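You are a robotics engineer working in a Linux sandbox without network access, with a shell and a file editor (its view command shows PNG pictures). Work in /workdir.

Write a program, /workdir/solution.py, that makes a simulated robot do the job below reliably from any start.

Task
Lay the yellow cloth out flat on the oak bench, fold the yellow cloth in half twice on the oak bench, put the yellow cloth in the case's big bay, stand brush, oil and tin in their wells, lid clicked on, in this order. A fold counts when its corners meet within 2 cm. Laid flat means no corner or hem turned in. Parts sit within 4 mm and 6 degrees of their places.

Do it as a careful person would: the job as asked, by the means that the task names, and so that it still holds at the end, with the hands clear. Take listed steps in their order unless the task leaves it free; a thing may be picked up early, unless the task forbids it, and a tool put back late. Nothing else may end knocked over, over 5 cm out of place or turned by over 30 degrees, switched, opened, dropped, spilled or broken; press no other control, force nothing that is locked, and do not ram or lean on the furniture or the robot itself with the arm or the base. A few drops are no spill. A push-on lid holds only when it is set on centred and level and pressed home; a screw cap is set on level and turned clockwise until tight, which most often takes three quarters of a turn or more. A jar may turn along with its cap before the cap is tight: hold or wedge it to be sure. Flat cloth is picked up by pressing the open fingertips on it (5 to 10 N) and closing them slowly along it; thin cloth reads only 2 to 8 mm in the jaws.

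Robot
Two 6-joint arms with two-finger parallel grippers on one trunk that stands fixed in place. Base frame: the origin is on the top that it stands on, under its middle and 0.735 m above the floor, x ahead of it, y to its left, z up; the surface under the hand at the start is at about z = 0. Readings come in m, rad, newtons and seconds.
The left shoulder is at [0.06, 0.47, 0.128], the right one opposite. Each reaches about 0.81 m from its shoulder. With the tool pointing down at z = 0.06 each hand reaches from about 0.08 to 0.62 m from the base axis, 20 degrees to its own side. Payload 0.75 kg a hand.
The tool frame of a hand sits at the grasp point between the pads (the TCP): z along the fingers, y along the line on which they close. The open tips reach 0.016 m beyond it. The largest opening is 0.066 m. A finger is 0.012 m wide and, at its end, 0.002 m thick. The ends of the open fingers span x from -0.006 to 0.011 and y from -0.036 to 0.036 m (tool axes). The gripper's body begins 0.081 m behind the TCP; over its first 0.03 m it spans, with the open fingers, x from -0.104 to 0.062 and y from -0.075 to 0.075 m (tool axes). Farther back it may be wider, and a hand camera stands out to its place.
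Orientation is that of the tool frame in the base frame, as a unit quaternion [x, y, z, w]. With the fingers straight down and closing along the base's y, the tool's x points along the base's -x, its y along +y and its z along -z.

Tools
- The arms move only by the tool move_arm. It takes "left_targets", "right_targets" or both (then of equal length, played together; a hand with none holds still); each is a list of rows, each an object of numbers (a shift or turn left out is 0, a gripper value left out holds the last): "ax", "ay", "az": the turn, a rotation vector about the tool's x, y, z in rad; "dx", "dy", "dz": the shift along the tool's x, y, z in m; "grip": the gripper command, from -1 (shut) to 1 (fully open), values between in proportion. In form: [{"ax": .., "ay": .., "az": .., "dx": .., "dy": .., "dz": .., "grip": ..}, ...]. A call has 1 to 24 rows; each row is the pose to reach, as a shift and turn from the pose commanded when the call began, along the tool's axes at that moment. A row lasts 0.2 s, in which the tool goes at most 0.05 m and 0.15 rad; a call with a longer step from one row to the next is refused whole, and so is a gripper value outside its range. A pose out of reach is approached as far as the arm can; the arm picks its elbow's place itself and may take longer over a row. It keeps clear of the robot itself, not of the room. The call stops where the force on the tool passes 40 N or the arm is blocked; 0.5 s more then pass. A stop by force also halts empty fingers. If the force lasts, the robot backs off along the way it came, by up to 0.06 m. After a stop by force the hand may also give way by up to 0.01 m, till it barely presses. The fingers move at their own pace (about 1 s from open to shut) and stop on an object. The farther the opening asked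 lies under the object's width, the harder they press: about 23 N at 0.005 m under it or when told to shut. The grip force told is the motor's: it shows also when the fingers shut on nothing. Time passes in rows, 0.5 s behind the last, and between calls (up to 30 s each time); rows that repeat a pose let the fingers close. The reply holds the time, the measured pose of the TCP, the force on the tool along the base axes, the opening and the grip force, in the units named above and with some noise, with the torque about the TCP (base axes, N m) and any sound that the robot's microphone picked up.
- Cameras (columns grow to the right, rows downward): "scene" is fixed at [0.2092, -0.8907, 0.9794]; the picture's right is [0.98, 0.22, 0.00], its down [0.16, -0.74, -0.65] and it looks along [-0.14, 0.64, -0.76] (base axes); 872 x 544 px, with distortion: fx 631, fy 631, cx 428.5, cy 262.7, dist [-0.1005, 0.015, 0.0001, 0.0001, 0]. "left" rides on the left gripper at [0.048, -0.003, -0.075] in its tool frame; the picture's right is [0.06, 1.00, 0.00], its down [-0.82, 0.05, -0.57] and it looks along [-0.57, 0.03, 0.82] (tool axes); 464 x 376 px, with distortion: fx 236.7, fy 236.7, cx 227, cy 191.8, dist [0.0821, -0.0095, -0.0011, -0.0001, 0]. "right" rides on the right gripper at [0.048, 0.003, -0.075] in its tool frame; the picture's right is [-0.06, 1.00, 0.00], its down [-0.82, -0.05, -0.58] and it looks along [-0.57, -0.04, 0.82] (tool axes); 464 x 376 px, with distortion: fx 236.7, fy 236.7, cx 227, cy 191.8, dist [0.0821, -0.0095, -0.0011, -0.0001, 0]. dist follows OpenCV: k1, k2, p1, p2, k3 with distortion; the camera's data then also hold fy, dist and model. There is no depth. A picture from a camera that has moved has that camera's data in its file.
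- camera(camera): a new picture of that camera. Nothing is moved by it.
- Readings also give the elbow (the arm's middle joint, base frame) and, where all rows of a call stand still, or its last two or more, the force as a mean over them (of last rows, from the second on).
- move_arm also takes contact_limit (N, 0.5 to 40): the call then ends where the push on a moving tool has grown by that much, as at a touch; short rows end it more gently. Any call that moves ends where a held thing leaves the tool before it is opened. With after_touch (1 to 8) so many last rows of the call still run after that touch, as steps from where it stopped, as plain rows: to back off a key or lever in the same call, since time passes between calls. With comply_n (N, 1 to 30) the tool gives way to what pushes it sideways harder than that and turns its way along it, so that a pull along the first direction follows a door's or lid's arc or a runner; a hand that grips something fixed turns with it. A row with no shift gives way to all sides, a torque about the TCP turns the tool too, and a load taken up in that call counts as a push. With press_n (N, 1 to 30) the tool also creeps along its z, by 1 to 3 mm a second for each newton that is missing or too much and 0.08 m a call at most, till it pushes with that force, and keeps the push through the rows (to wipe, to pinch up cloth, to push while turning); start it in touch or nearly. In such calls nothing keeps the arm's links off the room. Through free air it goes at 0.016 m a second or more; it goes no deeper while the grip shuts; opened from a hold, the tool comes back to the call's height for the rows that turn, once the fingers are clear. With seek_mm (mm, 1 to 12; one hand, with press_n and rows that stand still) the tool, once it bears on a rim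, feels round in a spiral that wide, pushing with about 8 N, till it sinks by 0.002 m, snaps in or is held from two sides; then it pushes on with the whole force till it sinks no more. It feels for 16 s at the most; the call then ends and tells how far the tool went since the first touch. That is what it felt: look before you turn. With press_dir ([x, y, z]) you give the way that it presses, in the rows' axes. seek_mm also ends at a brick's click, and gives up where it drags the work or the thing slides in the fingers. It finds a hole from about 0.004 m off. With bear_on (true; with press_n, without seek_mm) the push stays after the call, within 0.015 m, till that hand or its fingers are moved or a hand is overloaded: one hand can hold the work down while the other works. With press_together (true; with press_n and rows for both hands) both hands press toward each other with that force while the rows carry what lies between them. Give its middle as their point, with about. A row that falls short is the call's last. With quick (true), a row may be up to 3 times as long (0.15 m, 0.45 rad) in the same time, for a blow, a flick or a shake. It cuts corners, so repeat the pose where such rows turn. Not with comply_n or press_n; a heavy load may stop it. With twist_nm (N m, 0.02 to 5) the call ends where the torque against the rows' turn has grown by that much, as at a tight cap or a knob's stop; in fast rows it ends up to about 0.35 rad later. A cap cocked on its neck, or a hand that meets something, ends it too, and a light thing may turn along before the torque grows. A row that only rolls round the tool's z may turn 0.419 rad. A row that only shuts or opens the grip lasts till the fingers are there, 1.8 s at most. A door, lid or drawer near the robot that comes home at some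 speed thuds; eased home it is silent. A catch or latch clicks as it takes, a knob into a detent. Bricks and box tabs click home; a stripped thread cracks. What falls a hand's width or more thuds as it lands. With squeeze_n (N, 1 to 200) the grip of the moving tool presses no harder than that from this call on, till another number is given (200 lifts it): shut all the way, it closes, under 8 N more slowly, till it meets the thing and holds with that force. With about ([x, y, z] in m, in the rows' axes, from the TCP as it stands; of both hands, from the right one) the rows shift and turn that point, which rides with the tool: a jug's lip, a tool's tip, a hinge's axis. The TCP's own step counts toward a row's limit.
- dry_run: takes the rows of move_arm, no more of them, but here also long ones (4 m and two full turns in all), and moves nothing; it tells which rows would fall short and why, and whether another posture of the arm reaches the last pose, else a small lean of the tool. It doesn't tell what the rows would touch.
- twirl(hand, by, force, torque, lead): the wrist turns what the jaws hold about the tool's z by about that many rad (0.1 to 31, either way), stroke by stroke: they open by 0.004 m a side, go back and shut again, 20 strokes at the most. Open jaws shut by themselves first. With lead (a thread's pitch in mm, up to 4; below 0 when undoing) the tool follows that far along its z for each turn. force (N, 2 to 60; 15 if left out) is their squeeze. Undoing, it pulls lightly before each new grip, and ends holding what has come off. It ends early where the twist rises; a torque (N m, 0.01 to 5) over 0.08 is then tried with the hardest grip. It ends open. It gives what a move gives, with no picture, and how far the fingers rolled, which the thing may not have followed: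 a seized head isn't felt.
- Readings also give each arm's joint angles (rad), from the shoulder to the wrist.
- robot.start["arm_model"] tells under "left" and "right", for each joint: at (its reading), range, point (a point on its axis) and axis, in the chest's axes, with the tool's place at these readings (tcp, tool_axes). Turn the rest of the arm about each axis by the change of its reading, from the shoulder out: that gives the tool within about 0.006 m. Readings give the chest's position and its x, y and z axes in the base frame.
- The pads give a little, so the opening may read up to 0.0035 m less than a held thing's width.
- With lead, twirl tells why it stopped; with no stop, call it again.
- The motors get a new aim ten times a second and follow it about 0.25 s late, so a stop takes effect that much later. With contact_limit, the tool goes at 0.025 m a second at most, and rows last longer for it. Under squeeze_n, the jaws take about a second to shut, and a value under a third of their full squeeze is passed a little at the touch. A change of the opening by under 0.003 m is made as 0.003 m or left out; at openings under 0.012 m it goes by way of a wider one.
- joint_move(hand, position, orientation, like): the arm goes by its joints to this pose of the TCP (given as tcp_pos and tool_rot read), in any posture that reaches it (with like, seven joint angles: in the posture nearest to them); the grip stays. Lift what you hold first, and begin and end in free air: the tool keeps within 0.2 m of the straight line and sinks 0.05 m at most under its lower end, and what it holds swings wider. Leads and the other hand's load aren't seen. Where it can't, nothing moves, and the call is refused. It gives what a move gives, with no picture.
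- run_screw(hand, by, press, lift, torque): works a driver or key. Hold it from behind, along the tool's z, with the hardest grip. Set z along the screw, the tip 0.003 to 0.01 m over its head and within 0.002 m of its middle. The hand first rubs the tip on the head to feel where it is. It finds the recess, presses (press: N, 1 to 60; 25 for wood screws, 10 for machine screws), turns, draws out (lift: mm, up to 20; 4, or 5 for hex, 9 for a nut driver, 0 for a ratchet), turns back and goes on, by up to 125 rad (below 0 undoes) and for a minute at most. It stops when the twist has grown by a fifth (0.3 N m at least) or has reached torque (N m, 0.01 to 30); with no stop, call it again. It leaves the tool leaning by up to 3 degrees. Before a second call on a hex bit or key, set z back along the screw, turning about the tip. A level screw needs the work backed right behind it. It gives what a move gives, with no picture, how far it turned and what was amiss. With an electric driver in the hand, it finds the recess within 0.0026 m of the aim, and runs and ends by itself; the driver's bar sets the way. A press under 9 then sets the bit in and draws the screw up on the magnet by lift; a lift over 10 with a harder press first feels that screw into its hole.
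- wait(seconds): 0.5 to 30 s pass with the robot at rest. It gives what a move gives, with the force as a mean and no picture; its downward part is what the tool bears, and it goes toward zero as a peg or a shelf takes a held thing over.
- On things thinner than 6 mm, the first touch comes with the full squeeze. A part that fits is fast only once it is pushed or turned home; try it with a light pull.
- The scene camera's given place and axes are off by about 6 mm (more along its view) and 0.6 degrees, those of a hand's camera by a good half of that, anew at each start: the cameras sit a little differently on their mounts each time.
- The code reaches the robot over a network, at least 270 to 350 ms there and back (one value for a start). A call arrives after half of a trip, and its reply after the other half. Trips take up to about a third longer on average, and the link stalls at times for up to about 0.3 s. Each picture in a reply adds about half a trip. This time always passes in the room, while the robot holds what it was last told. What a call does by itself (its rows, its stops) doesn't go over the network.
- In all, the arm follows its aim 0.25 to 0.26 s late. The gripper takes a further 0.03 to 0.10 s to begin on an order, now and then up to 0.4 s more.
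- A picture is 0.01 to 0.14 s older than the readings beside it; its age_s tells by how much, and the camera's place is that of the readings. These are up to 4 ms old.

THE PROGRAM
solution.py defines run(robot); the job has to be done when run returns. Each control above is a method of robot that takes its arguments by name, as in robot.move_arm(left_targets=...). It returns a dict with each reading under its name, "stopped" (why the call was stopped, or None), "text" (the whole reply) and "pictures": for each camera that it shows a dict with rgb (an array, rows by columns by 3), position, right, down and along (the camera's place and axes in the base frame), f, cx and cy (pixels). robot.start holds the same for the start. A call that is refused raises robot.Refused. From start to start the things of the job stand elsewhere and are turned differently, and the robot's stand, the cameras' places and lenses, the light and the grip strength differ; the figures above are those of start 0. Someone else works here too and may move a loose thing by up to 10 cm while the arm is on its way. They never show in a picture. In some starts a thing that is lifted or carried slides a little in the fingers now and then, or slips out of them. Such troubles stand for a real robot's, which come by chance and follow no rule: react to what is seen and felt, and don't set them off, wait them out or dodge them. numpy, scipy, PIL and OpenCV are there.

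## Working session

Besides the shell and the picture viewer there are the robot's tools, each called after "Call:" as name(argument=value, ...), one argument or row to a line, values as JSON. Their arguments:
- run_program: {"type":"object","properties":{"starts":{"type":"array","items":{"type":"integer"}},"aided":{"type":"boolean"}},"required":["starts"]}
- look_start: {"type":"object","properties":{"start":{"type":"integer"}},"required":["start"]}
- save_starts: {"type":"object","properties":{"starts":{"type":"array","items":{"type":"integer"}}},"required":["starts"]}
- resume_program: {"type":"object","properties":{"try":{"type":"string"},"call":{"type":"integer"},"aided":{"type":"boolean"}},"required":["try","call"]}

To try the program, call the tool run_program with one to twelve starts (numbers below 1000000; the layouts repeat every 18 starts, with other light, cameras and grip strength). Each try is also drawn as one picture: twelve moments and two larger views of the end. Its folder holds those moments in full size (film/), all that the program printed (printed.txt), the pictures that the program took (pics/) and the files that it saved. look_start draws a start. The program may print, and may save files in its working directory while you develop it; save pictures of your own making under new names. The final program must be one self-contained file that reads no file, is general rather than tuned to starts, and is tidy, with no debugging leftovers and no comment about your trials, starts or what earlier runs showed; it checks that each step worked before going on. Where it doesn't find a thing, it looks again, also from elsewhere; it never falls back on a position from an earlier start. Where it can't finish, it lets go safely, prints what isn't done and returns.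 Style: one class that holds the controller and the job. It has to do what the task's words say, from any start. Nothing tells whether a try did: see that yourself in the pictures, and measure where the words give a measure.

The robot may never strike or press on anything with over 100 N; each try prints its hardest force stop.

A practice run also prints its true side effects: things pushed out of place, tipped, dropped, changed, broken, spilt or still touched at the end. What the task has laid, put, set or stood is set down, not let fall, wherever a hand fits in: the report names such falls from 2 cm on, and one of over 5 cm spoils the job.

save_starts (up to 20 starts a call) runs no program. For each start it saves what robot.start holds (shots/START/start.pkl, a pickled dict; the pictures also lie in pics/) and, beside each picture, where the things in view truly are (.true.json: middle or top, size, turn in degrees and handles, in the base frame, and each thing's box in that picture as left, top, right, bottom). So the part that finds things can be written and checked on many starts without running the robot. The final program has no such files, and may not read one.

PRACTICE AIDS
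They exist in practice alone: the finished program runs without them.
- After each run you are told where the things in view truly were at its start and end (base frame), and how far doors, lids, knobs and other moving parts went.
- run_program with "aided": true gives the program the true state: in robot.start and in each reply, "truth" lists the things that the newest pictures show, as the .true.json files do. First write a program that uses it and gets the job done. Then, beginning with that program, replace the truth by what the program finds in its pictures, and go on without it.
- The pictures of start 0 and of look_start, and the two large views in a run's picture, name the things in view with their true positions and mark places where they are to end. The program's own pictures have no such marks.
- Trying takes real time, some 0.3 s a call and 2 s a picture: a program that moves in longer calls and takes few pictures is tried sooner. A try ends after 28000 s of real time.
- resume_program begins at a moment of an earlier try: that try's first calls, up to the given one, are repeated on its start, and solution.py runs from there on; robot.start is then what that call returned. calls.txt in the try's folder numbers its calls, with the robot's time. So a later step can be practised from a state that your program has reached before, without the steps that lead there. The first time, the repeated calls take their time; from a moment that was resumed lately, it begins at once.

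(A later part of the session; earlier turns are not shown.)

View /workdir/tmp/a.png

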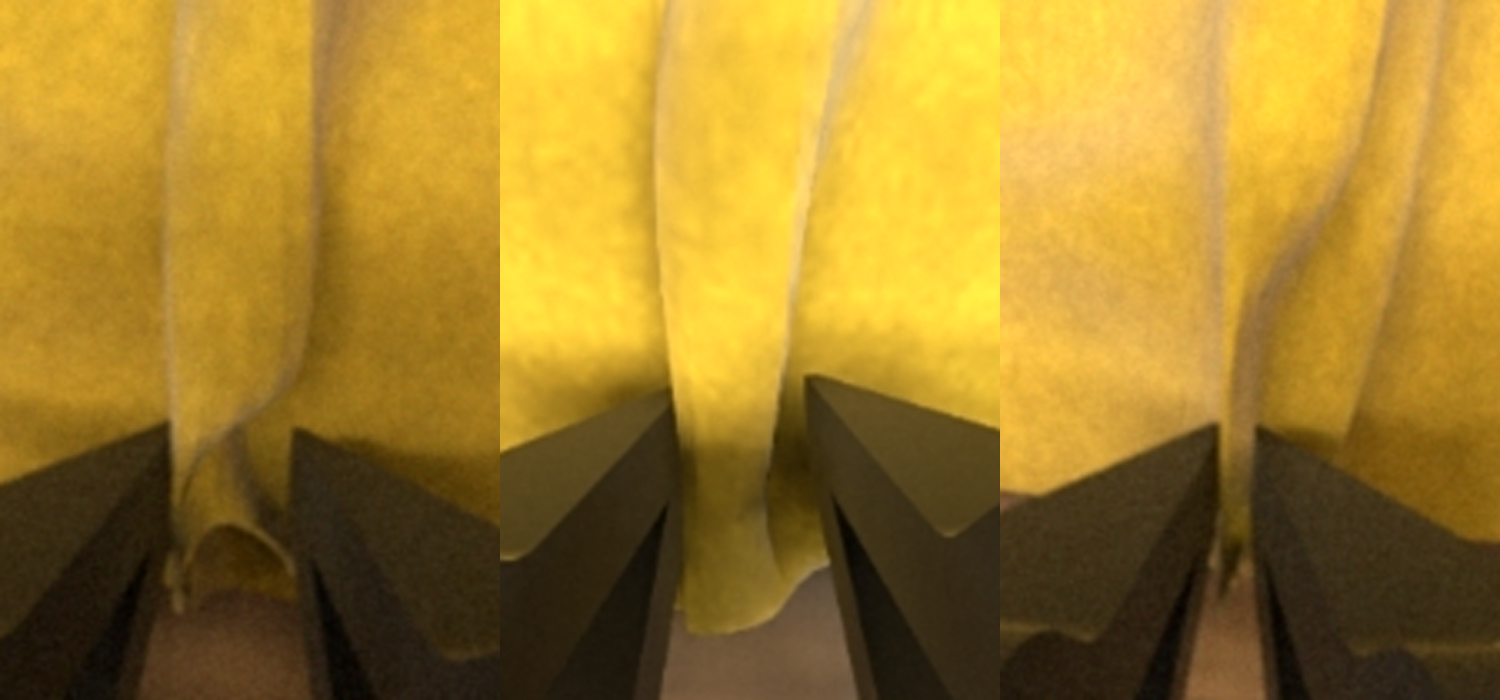

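```bash
cd /workdir; wc -l dev/parts/*; ls runs | tail -20
```

```text
   289 dev/parts/00_head.py
   334 dev/parts/10_motion.py
   281 dev/parts/20_calib.py
   108 dev/parts/30_cloth_see.py
   306 dev/parts/40_cloth_do.py
   155 dev/parts/45_fold.py
   146 dev/parts/50_things_see.py
   274 dev/parts/60_things_do.py
    33 dev/parts/90_work.py
  1926 total
052_start14
052_start2
052_start3
052_start4
052_start5
052_start6
053_start13
054_start13
055_start13
056_start13
057_start13
058_start13
059_start13
060_start13
061_start13
062_start13
063_start13
064_start13
065_start13
066_start13
```

```bash
cd /workdir/dev; cat parts/00_head*; cat parts/45_fold*; cat parts/90_work*
```

```text
"""Lay out and fold the cloth, then pack cloth, brush, oil and tin into the care case.

The joint readings are off by some degrees, so the program first calibrates both arms and all
cameras on the case. From then on every pose is the true pose of the middle between the fingertips.
"""
from itertools import combinations, product
from types import SimpleNamespace

import cv2
import numpy as np
from scipy.ndimage import gaussian_filter1d, map_coordinates, minimum_filter1d
from scipy.optimize import least_squares
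from scipy.spatial.transform import Rotation

HANDS = ("left", "right")
UP = np.array([0.0, 0.0, 1.0])

# The robot.
TIP = np.array([0.003, 0.0, 0.016])  # middle between the fingertips, tool frame
OPEN = 0.066
FINGERS_DOWN = np.diag([-1.0, 1.0, -1.0])
VIEW_ANGLE = 0.38  # between the fingers' direction and the camera's best line of sight
ELBOW_LIMIT = 0.555  # the bench stands in a corner: an elbow's y stays under this
# Balls (x, y, z, radius; from the fingertips, tool axes) that enclose a gripper.
GRIPPER = np.array([[0, 0, -0.014, 0.018], [0.047, 0, -0.098, 0.018], [-0.085, 0, -0.125, 0.034], [-0.04, 0, -0.135, 0.025],
                    [0, 0, -0.16, 0.04], [0, 0, -0.215, 0.045]]
                   + [[0, side * y, z, radius] for side in (1, -1) for y, z, radius in
                      ((0.022, -0.04, 0.026), (0.03, -0.075, 0.027), (0.052, -0.108, 0.028), (0.018, -0.112, 0.033))])
MAST_RADIUS = 0.05  # the trunk's mast stands on the origin
SHOULDERS = {"left": np.array([0.06, 0.47]), "right": np.array([0.06, -0.47])}
# Spread of an arm's errors: joint offsets, base shift, turn and shift of the camera on its mount.
ARM_SPREAD = np.r_[np.radians([2, 1, 1, 3, 2, 2]), [0.005] * 3, [0.007] * 3, [0.004] * 3]
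SCENE_SPREAD = np.r_[[0.012] * 3, [0.008] * 3]

# The bench.
BACK_WALL = 0.61
BENCH_MIDDLE, BENCH_HALF = np.array([0.19, 0.03]), np.array([0.35, 0.57])  # of the part where things may stand
# Where (x, y, yaw) the left hand looks for the things from; the right one's places are mirrored.
LOOKOUTS = ((0.25, 0.25, -1.6), (0.25, 0.2, 1.6), (0.3, 0.35, 0.8), (0.25, 0.1, 0.8), (0.35, 0.4, -2.8), (0.15, 0.25, -2.8),
            (0.25, 0.2, -2.0), (0.3, 0.35, 0.4), (0.35, 0.15, -0.8))
STORE_SPOTS = [np.array(spot) for spot in product(np.arange(0.28, 0.49, 0.025), (0.4, 0.45, 0.5))]
RELAY_SPOTS = ((0.22, -0.02), (0.3, 0.0), (0.2, 0.06), (0.3, 0.05))  # which both hands reach

# The case in its own frame: x points from the wells to the big bay.
CASE_HALF = (0.158, 0.114)
CASE_WALL, CASE_RIM, CASE_FLOOR, CASE_BLOCK = 0.004, 0.031, 0.004, 0.020
BAY_MIDDLE, BAY_HALF = np.array([0.047, 0.0, CASE_FLOOR]), np.array([0.107, 0.11])
WELLS = {"brush": (-0.1115, -0.068, 0.022), "oil": (-0.1115, -0.005, 0.016), "tin": (-0.1115, 0.065, 0.027)}

# The things: radius, height, and the height and width at which the fingertips take them. They are known by their level rims:
# height, radius, the arc that shows (rad, to both sides of the camera) and the tone inside. `base` shows when they are held.
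THINGS = {"tin": SimpleNamespace(radius=0.026, height=0.025, hold=0.017, width=0.052,
                                 rims=((0.025, 0.0244, 0.1, 1.45, "wax"), (0.025, 0.0244, 1.7, 3.05, "wax")),
                                 base=((0.0, 0.026, 0.05, 0.9, "bright"),)),
          "lid": SimpleNamespace(radius=0.0285, height=0.012, hold=0.004, width=0.057,
                                 rims=((0.012, 0.0281, 0.1, 1.45, "blue"), (0.012, 0.0281, 1.7, 3.05, "blue")),
                                 base=((0.012, 0.0281, 0.05, 1.0, "blue"),)),
          "oil": SimpleNamespace(radius=0.015, height=0.080, hold=0.035, width=0.030,
                                 rims=((0.08, 0.009, 1.3, 3.05, "grey"), (0.05, 0.0147, 1.2, 1.9, "amber")),
                                 base=((0.0, 0.015, 0.05, 0.9, "yellow"),)),
          "brush": SimpleNamespace(radius=0.021, height=0.064, hold=0.04, width=0.027,
                                   rims=((0.0157, 0.021, 0.05, 0.6, "wood"), (0.0157, 0.021, 0.6, 1.1, "wood"),
                                         (0.0, 0.0208, 0.05, 1.0, "bristle")),
                                   base=((0.0157, 0.021, 0.05, 0.9, "bright"),))}
LID_SEAT = 0.016  # of the lid's lower rim over the tin's foot, once it has clicked

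# The cloth.
LAYER, PRESSED_LAYER = 0.002, 0.00115  # its thickness
ROUNDS = 14  # of spreading and folding, at the most
CLOTH_SPOT = np.array([0.29, 0.045])  # the middle of the bench, where both hands reach
MAP_RANGE = ((-0.1, 0.63), (-0.42, 0.48))  # of the bench, mapped at 1 mm
# Hand positions (x, z) that lay hanging cloth down toward the robot and away from it; the hem is dragged straight first.
LAY_NEAR = ((0.55, 0.335), (0.52, 0.3), (0.39, 0.25), (0.31, 0.19), (0.22, 0.09), (0.17, 0.025), (0.145, 0.011))
LAY_FAR = ((0.11, 0.335), (0.125, 0.3), (0.25, 0.252), (0.32, 0.19), (0.405, 0.09), (0.45, 0.025), (0.475, 0.011))
RIDGE_OPENING = 0.064
CORNER_SPOTS = ((0.004, 0.004), (0.016, 0.012))  # where a released corner is pressed flat, forward and outward of the pinch
# The folds: where the hands pinch along the middle line and how they lean apart, the layers beneath them and the force that takes
# them all, from where and which way the halves are laid down, and the stops on that way: distance, height and backward lean.
FOLDS = (SimpleNamespace(pinches={"left": -0.13, "right": 0.13}, apart=0.0, layers=1, press=12, squeeze=200, start=(0.515, 0.045), way=np.pi,
                         stops=((0.0, 0.127, 0.4), (0.14, 0.085, 0.45), (0.21, 0.06, 0.5), (0.255, 0.035, 0.55), (0.28, 0.018, 0.55))),
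         SimpleNamespace(pinches={"left": 0.055, "right": -0.055}, apart=0.2, layers=2, press=20, squeeze=5, start=(0.265, 0.18), way=-np.pi / 2,
                         stops=((0.0, 0.13, 0.55), (0.11, 0.095, 0.3), (0.17, 0.068, 0.15), (0.215, 0.038, 0.05), (0.24, 0.015, 0.0))))


class Unfinished(Exception):
    """A step could not be done."""


def turn(vector):
    """Rotation matrix of a rotation vector."""
    return cv2.Rodrigues(np.asarray(vector, float))[0]


def turn_of(matrix):
    """Rotation vector of a rotation matrix."""
    return Rotation.from_matrix(matrix).as_rotvec()


def about_y(angle):
    c, s = np.cos(angle), np.sin(angle)
    return np.array([[c, 0, s], [0, 1, 0], [-s, 0, c]])


def about_z(angle):
    c, s = np.cos(angle), np.sin(angle)
    return np.array([[c, -s, 0], [s, c, 0], [0, 0, 1]])


def unit(vector):
    vector = np.asarray(vector, float)
    return vector / (np.linalg.norm(vector, axis=-1, keepdims=True) + 1e-12)


def norm(vector):
    return np.linalg.norm(vector, axis=-1)


def heading(vector):
    return float(np.arctan2(vector[1], vector[0]))


def along(angle):
    return np.array([np.cos(angle), np.sin(angle)])


def wrap(angle):
    return (angle + np.pi) % (2 * np.pi) - np.pi


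def at(xy, z):
    return np.array([xy[0], xy[1], z], float)


def hand_down(yaw, lean=(0.0, 0.0)):
    """Fingers down and closing across `yaw`, which the camera faces; `lean` tips them that way (rad)."""
    return turn([lean[1], -lean[0], 0.0]) @ about_z(yaw) @ FINGERS_DOWN


def hand_viewing(tip, target, yaw):
    """A hand at `tip` whose camera has `target` in the clear part of its picture, short of the fingers."""
    way = np.asarray(target) - tip
    aside = VIEW_ANGLE - np.arctan2(0.048, norm(way) + 0.091)
    return hand_down(yaw, unit(way[:2]) * np.arctan2(norm(way[:2]), -way[2])) @ about_y(aside)


def project(view, points):
    """Pixels at which a view shows points of the base frame."""
    local = (np.asarray(points, float) - view.pos) @ view.rot
    depth = np.maximum(local[..., 2], 1e-3)
    x, y = local[..., 0] / depth, local[..., 1] / depth
    r2 = np.minimum(x * x + y * y, 3.0)
    k1, k2, p1, p2, k3 = view.dist
    radial = 1 + r2 * (k1 + r2 * (k2 + r2 * k3))
    u = x * radial + 2 * p1 * x * y + p2 * (r2 + 2 * x * x)
    v = y * radial + 2 * p2 * x * y + p1 * (r2 + 2 * y * y)
    return np.stack([view.lens[0, 0] * u + view.lens[0, 2], view.lens[1, 1] * v + view.lens[1, 2]], -1)


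def on_plane(view, pixels, z):
    """Points at height z that a view shows at these pixels."""
    flat = cv2.undistortPoints(np.asarray(pixels, float).reshape(-1, 1, 2), view.lens, view.dist).reshape(-1, 2)
    rays = np.c_[flat, np.ones(len(flat))] @ view.rot.T
    return view.pos + rays * ((z - view.pos[2]) / np.minimum(rays[:, 2], -1e-3))[:, None]


def sample(image, pixels, outside=0.0):
    return map_coordinates(image, [pixels[..., 1], pixels[..., 0]], order=1, cval=outside, output=np.float32)


def in_picture(view, pixels, margin=3):
    height, width = view.rgb.shape[:2]
    return ((pixels > margin) & (pixels < [width - 1 - margin, height - 1 - margin])).all(-1)


def grid(x_range, y_range, step, z):
    """Points of a level plane as an array [ix, iy, 3]."""
    x, y = np.meshgrid(np.arange(*x_range, step), np.arange(*y_range, step), indexing="ij")
    return np.stack([x, y, np.full_like(x, z)], -1)


def around(point, reach, step):
    """Level points in a square round a point."""
    span = (-reach, reach + step / 2)
    return point + grid(span, span, step, 0.0).reshape(-1, 3)


def ramp(values, zero, one):
    return np.clip((values - zero) / (one - zero), 0, 1)


def disc(radius):
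    return cv2.getStructuringElement(cv2.MORPH_ELLIPSE, (2 * radius + 1, 2 * radius + 1))


def edge_line(start, end, outward, count):
    """Points along a straight edge, its direction there, and the way to its outer side."""
    points = np.linspace(start, end, count)
    return np.stack([points, np.tile(unit(np.subtract(end, start)), (count, 1)), np.tile(outward, (count, 1))])


def edge_ring(middle, radius, count):
    """The same for a level circle."""
    angles = np.linspace(0, 2 * np.pi, count, endpoint=False)
    outward = np.c_[np.cos(angles), np.sin(angles), np.zeros(count)]
    return np.stack([middle + radius * outward, np.cross(UP, outward), outward])


def find_edges(view, edges, image, reach, least, gate=None):
    """Where `image` rises most toward the outer side of each model edge point, within `reach` pixels.

    Returns which points were found, their pixels and the edge normals in the picture.
    """
    points, tangents, outward = edges
    pixels = project(view, points)
    ways = unit(project(view, points + 1e-3 * tangents) - pixels)
    normals = np.c_[-ways[:, 1], ways[:, 0]]
    normals *= np.sign(((project(view, points + 1e-3 * outward) - pixels) * normals).sum(1))[:, None]
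    steps = np.arange(-reach, reach + 0.1, 0.5)
    across = normals[:, None]
    spots = pixels[:, None] + across * steps[:, None]
    rise = (sample(image, spots + across) - sample(image, spots - across)) * in_picture(view, spots)
    if gate is not None:
        rise *= gate(spots, across)
    rows, best = np.arange(len(points)), rise.argmax(1)
    inner = np.clip(best, 1, len(steps) - 2)
    before, peak, after = (rise[rows, inner + k] for k in (-1, 0, 1))
    shift = steps[inner] + 0.5 * np.clip(0.5 * (before - after) / np.minimum(before - 2 * peak + after, -1e-6), -1, 1)
    found = (best == inner) & (peak > least) & (before > 0) & (after > 0) & ((points - view.pos) @ view.rot[:, 2] > 0.02)
    return found, pixels + normals * shift[:, None], normals


def balls(tip, rotation):
    return tip + GRIPPER[:, :3] @ rotation.T


def hands_gap(one, another):
    """Clear distance between two grippers at these poses."""
    return (norm(balls(*one)[:, None] - balls(*another)) - GRIPPER[:, 3] - GRIPPER[:, 3:]).min()


def room_gap(tip, rotation):
    """Clear distance of a gripper from the mast, the shoulders and the wall behind the bench."""
    middles = balls(tip, rotation)
    body = tip + rotation @ [-0.021, 0.0, -0.11]
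    local = (np.array([at(shoulder, min(body[2], 0.19)) for shoulder in SHOULDERS.values()]) - body) @ rotation
    return min((np.minimum(norm(middles[:, :2]) - MAST_RADIUS, BACK_WALL - middles[:, 0]) - GRIPPER[:, 3]).min(),
               norm(np.maximum(np.abs(local) - [0.083, 0.075, 0.015], 0.0)).min() - 0.062)


def finger_points(tip, rotation, opening):
    """Points on the outer sides of the fingers."""
    outline = np.array([[x, side * (opening / 2 + y), z] for side in (1, -1) for x in (-0.006, 0.006)
                        for y, z in ((0.002, 0.0), (0.014, -0.011), (0.026, -0.021), (0.036, -0.03), (0.045, -0.038))])
    return tip + outline @ rotation.T


def other(hand):
    return HANDS[hand == "left"]


def map_points(cells):
    """Base-frame x, y of (row, column) cells of the bench's map."""
    return np.asarray(cells) * 0.001 + [MAP_RANGE[0][0], MAP_RANGE[1][0]]


def resample(outline, step=0.001):
    """A closed outline with evenly spaced points."""
    closed = np.vstack([outline, outline[:1]])
    run = np.r_[0, np.cumsum(norm(np.diff(closed, axis=0)))]
    even = np.arange(0, run[-1], step)
    return np.c_[np.interp(even, run, closed[:, 0]), np.interp(even, run, closed[:, 1])]


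def tip_angles(outline, reach):
    """Inner angle at each point of an anticlockwise outline, between the points `reach` steps before and after."""
    ahead, behind = np.roll(outline, -reach, 0) - outline, np.roll(outline, reach, 0) - outline
    return np.arctan2(cross(ahead, behind), (ahead * behind).sum(1)) % (2 * np.pi)


def cloth_tip(point, inward, layers=1, pointed=True, score=0.0):
    """A place on the cloth's outline to pinch at, with the outer finger coming down `outside` beyond it."""
    return SimpleNamespace(point=point, inward=inward, layers=layers, pointed=pointed, score=score,
                           opening={1: 0.042, 2: 0.05, 4: 0.056}[layers], outside=0.01 if layers == 1 else 0.009)


def cross(a, b):
    return a[..., 0] * b[..., 1] - a[..., 1] * b[..., 0]


    # ------------------------------------------------------------------ folding

    def fold_poses(self, fold, middle, line, z, lean=0.0):
        """Poses of both hands on the cloth's middle line, with the fingers pointing back by `lean`."""
        poses = {}
        for hand, offset in fold.pinches.items():
            tip = at(middle + offset * along(line), z)
            leaning = lean * along(line + np.pi / 2) - np.sign(offset) * fold.apart * along(line)
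            poses[hand] = (tip, self.upright(hand, tip, line + np.pi * (hand == "right"), leaning))
        return poses

    def plan_fold(self, fold, box):
        """Middle and direction of the line that halves the cloth, or None if the hands cannot pinch it there."""
        sides = np.roll(box.corners, -1, 0) - box.corners
        ways = [sides[0] - sides[2], sides[1] - sides[3], sides[2] - sides[0], sides[3] - sides[1]]
        k = int(np.argmax([way @ along(fold.way) for way in ways]))
        if norm(ways[k]) < 0.5:
            return None
        middle, line = box.corners.mean(0), heading(ways[k]) + np.pi / 2
        poses = self.fold_poses(fold, middle, line, 0.0)
        fits = all(abs(pose[1][2, 1]) < 0.01 and room_gap(*pose) > 0.01 and self.things_gap(*pose, OPEN) > 0.005
                   for pose in poses.values())
        self.note("PLAN", middle, line, fits, hands_gap(*poses.values()), [pose[1][2, 1] for pose in poses.values()])
        return (middle, line) if fits else None

    def gather(self, fold, middle, line):
        """Press the open fingertips on the cloth and close them, so that a ridge rises between them; says whether they hold it.

        The hands give way as they press, which brings both fingertips to bear alike.
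        """
        above = self.fold_poses(fold, middle, line, 0.04)
        self.make_room("right", above["left"])
        for hand, (tip, rotation) in above.items():
            self.travel(hand, tip, rotation, RIDGE_OPENING, height=0.09)
        self.settle(*HANDS, within=0.002)
        self.move_pair(self.fold_poses(fold, middle, line, 0.007 + PRESSED_LAYER * fold.layers), step=0.008)
        self.roll_log(HANDS, 'over')
        down = np.mean([-self.pose(hand)[1][2] for hand in HANDS], axis=0) * [1, 0, 1]
        self.set_jaws(HANDS, [RIDGE_OPENING] * 18, press_n=fold.press, press_dir=unit(down).tolist(), comply_n=1)
        self.roll_log(HANDS, 'level')
        if self.set_jaws(HANDS, [0.0]):
            self.set_jaws(HANDS, [0.0])
        self.roll_log(HANDS, 'closed')
        for hand in HANDS:
            self.arms[hand].command = self.read_tool(hand)
        self.move({hand: [(self.pose(hand)[0] + 0.035 * UP, self.pose(hand)[1])] for hand in HANDS}, step=0.01, free=False, squeeze_n=fold.squeeze)
        for hand in HANDS:
            self.sync(hand)
        self.roll_log(HANDS, 'raised')
        return self.holds_cloth(*HANDS)

    def fold(self, fold, middle, line):
        """Lift the cloth by its middle line, so that the halves hang together, and lay them down; says whether it was held."""
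        if not self.gather(fold, middle, line):
            self.set_down(*HANDS)
            return False

        def carry(stops, opening=None, **options):
            self.move_pair(*[{hand: (*pose, opening) for hand, pose in
                              self.fold_poses(fold, fold.start + gone * along(fold.way), fold.way + np.pi / 2, z, lean).items()}
                             for gone, z, lean in stops], **options)

        self.move_pair(self.fold_poses(fold, middle, line, 0.17), step=0.015)
        self.gaps('up')
        carry([(0.0, 0.17, fold.stops[0][2])], step=0.02)
        self.settle(*HANDS, within=0.003)
        self.gaps('hang'); self.pic('scene', 'hang')
        for stop in fold.stops:
            carry([stop], step=0.012); self.C('lay')
        self.roll_log(HANDS, 'down')
        held = self.holds_cloth(*HANDS)
        end, low, lean = fold.stops[-1]
        carry([(end + ahead, z, lean) for ahead, z in ((0.0, low), (0.012, low), (0.012, low), (0.035, 0.022), (0.045, 0.03), (0.05, 0.06))],
              0.024, step=0.008, squeeze_n=200)
        self.gaps('folded')
        return held

    def count_folds(self, cloth, box):
        """How often the cloth lies folded, going by its outline; None unless it is flat or neatly folded."""
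        if box is None:
            return None
        short, long = sorted((box.sides[::2], box.sides[1::2]), key=sum)
        if short.min() > 0.29 and cloth.area > 0.089 and box.bulge < 0.012:
            return 0 if (box.blunt < np.where(box.points < 2.05, 0.028, 0.016)).all() else None
        if long.min() > 0.29 and 0.135 < short.min() and short.max() < 0.175 and box.bulge < 0.014:
            return 1
        if box.sides.min() > 0.13 and box.sides.max() < 0.185 and box.bulge < 0.02:
            return 2
        return None

    def pack_cloth(self):
        """Lay the cloth flat, fold it twice and put it in the bay, starting over where a step has gone wrong."""
        made, spot = None, None
        for _ in range(ROUNDS):
            cloth = self.survey_cloth(spot, 0.003 + LAYER * (made or 0))
            box = self.fit_box(cloth)
            seen = self.count_folds(cloth, box)
            self.state_log(cloth, box, seen, made)
            made = seen if seen in (0, made) else None
            if made == 2:
                self.find_case()
                if self.stow(box):
                    if self.lies_in_bay():
                        return
                    made, spot = None, None
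                continue
            crease = None if made is None else self.plan_fold(FOLDS[made], box)
            if crease:
                fold = FOLDS[made]
                made += self.fold(fold, *crease)
                self.last_round = SimpleNamespace(points=[], edge=False, area=0.0)
                spot = fold.start + (fold.stops[-1][0] - 0.05) * along(fold.way)
                continue
            plan = self.choose_spread(cloth)
            self.maps[-1]["tips"] = plan and plan.tips
            if plan is None or self.ground(np.c_[cloth.outline, 0 * cloth.outline[:, 0]]).mean() > 0.3 * CASE_BLOCK:
                self.fetch(cloth)
            else:
                self.spread(cloth, plan)
            made, spot = None, CLOTH_SPOT
        raise Unfinished("the cloth could not be laid flat, folded and put in the bay")

    def stow(self, box):
        """Draw the folded cloth by the middle of its right edge over the case's wall into the bay; says whether it took it."""
        hand = "right"
        far, near = (box.corners[np.argmax(box.corners @ way)] for way in ([1, -1], [-1, -1]))
        inward = heading(far - near) + np.pi / 2
        bite = self.plan_bite(hand, cloth_tip((far + near) / 2, inward, layers=4, pointed=False), -1)
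        self.park("left")
        if bite is None or not self.pinch(hand, bite):
            self.let_go(hand)
            return False
        self.go(hand, (at(bite.grip + 0.015 * along(inward), 0.055), bite.rotation), step=0.015)
        self.gaps('raised')
        self.left_behind(hand, bite)
        start, goal = bite.grip, self.from_case(BAY_MIDDLE + [0.0, -0.045, 0.0])[:2]
        swing = wrap(self.case[2] + np.pi / 2 - inward)
        tips = [(at(start + [min(1, 2 * share), share] * (goal - start), z), min(1, 2 * share))
                for share, z in ((0.1, 0.06), (0.5, 0.06), (0.75, 0.055), (0.92, 0.04), (1.0, 0.02))]
        self.go(hand, *[(tip, self.upright(hand, tip, bite.yaw + share * swing)) for tip, share in tips], step=0.012)
        self.gaps('in')
        self.let_go(hand)
        self.gaps('bay')
        return True

    def lies_in_bay(self):
        """Look whether the cloth lies folded between the bay's walls."""
        cloth = self.map_cloth([self.find_case()], 0.012)
        if cloth is None:
            return False
        local = (cloth.outline - self.case[:2]) @ about_z(self.case[2])[:2, :2]
        box = self.fit_box(cloth)
        self.state_log(cloth, box, self.count_folds(cloth, box), 'bay')
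        self.note("bay margin", (BAY_HALF - np.abs(local - BAY_MIDDLE[:2]).max(0)))
        return (np.abs(local - BAY_MIDDLE[:2]) < BAY_HALF).all() and self.count_folds(cloth, box) == 2

    # ------------------------------------------------------------------ the job

    def clear_hands(self):
        """Set down whatever the hands still hold, and take them out of the way."""
        for hand in HANDS:
            tip, rotation = self.pose(hand)
            if self.reading[f"{hand}_grip_force"] > 5 and self.opening(hand) > 0.0005:
                self.go(hand, (at(tip, min(tip[2], 0.07)), rotation), step=0.01, contact_limit=15)
                self.descend(hand, 0.07)
                self.let_go(hand)
        self.park(*HANDS)

    def work(self):
        to_do = ["cloth", "brush", "oil", "tin", "lid"]
        try:
            self.cal()
            self.find(*THINGS)
            self.clear_bench()
            self.ck('cleared')
            self.pack_cloth()
            to_do.remove("cloth")
            self.ck('cloth')
            for name in to_do[:]:
                self.pack(name)
                to_do.remove(name)
        except (Unfinished, self.robot.Refused) as trouble:
            print(f"Stopped: {trouble}. Not packed: {', '.join(to_do)}.")
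        self.clear_hands()


def run(robot):
    Job(robot).work()
```

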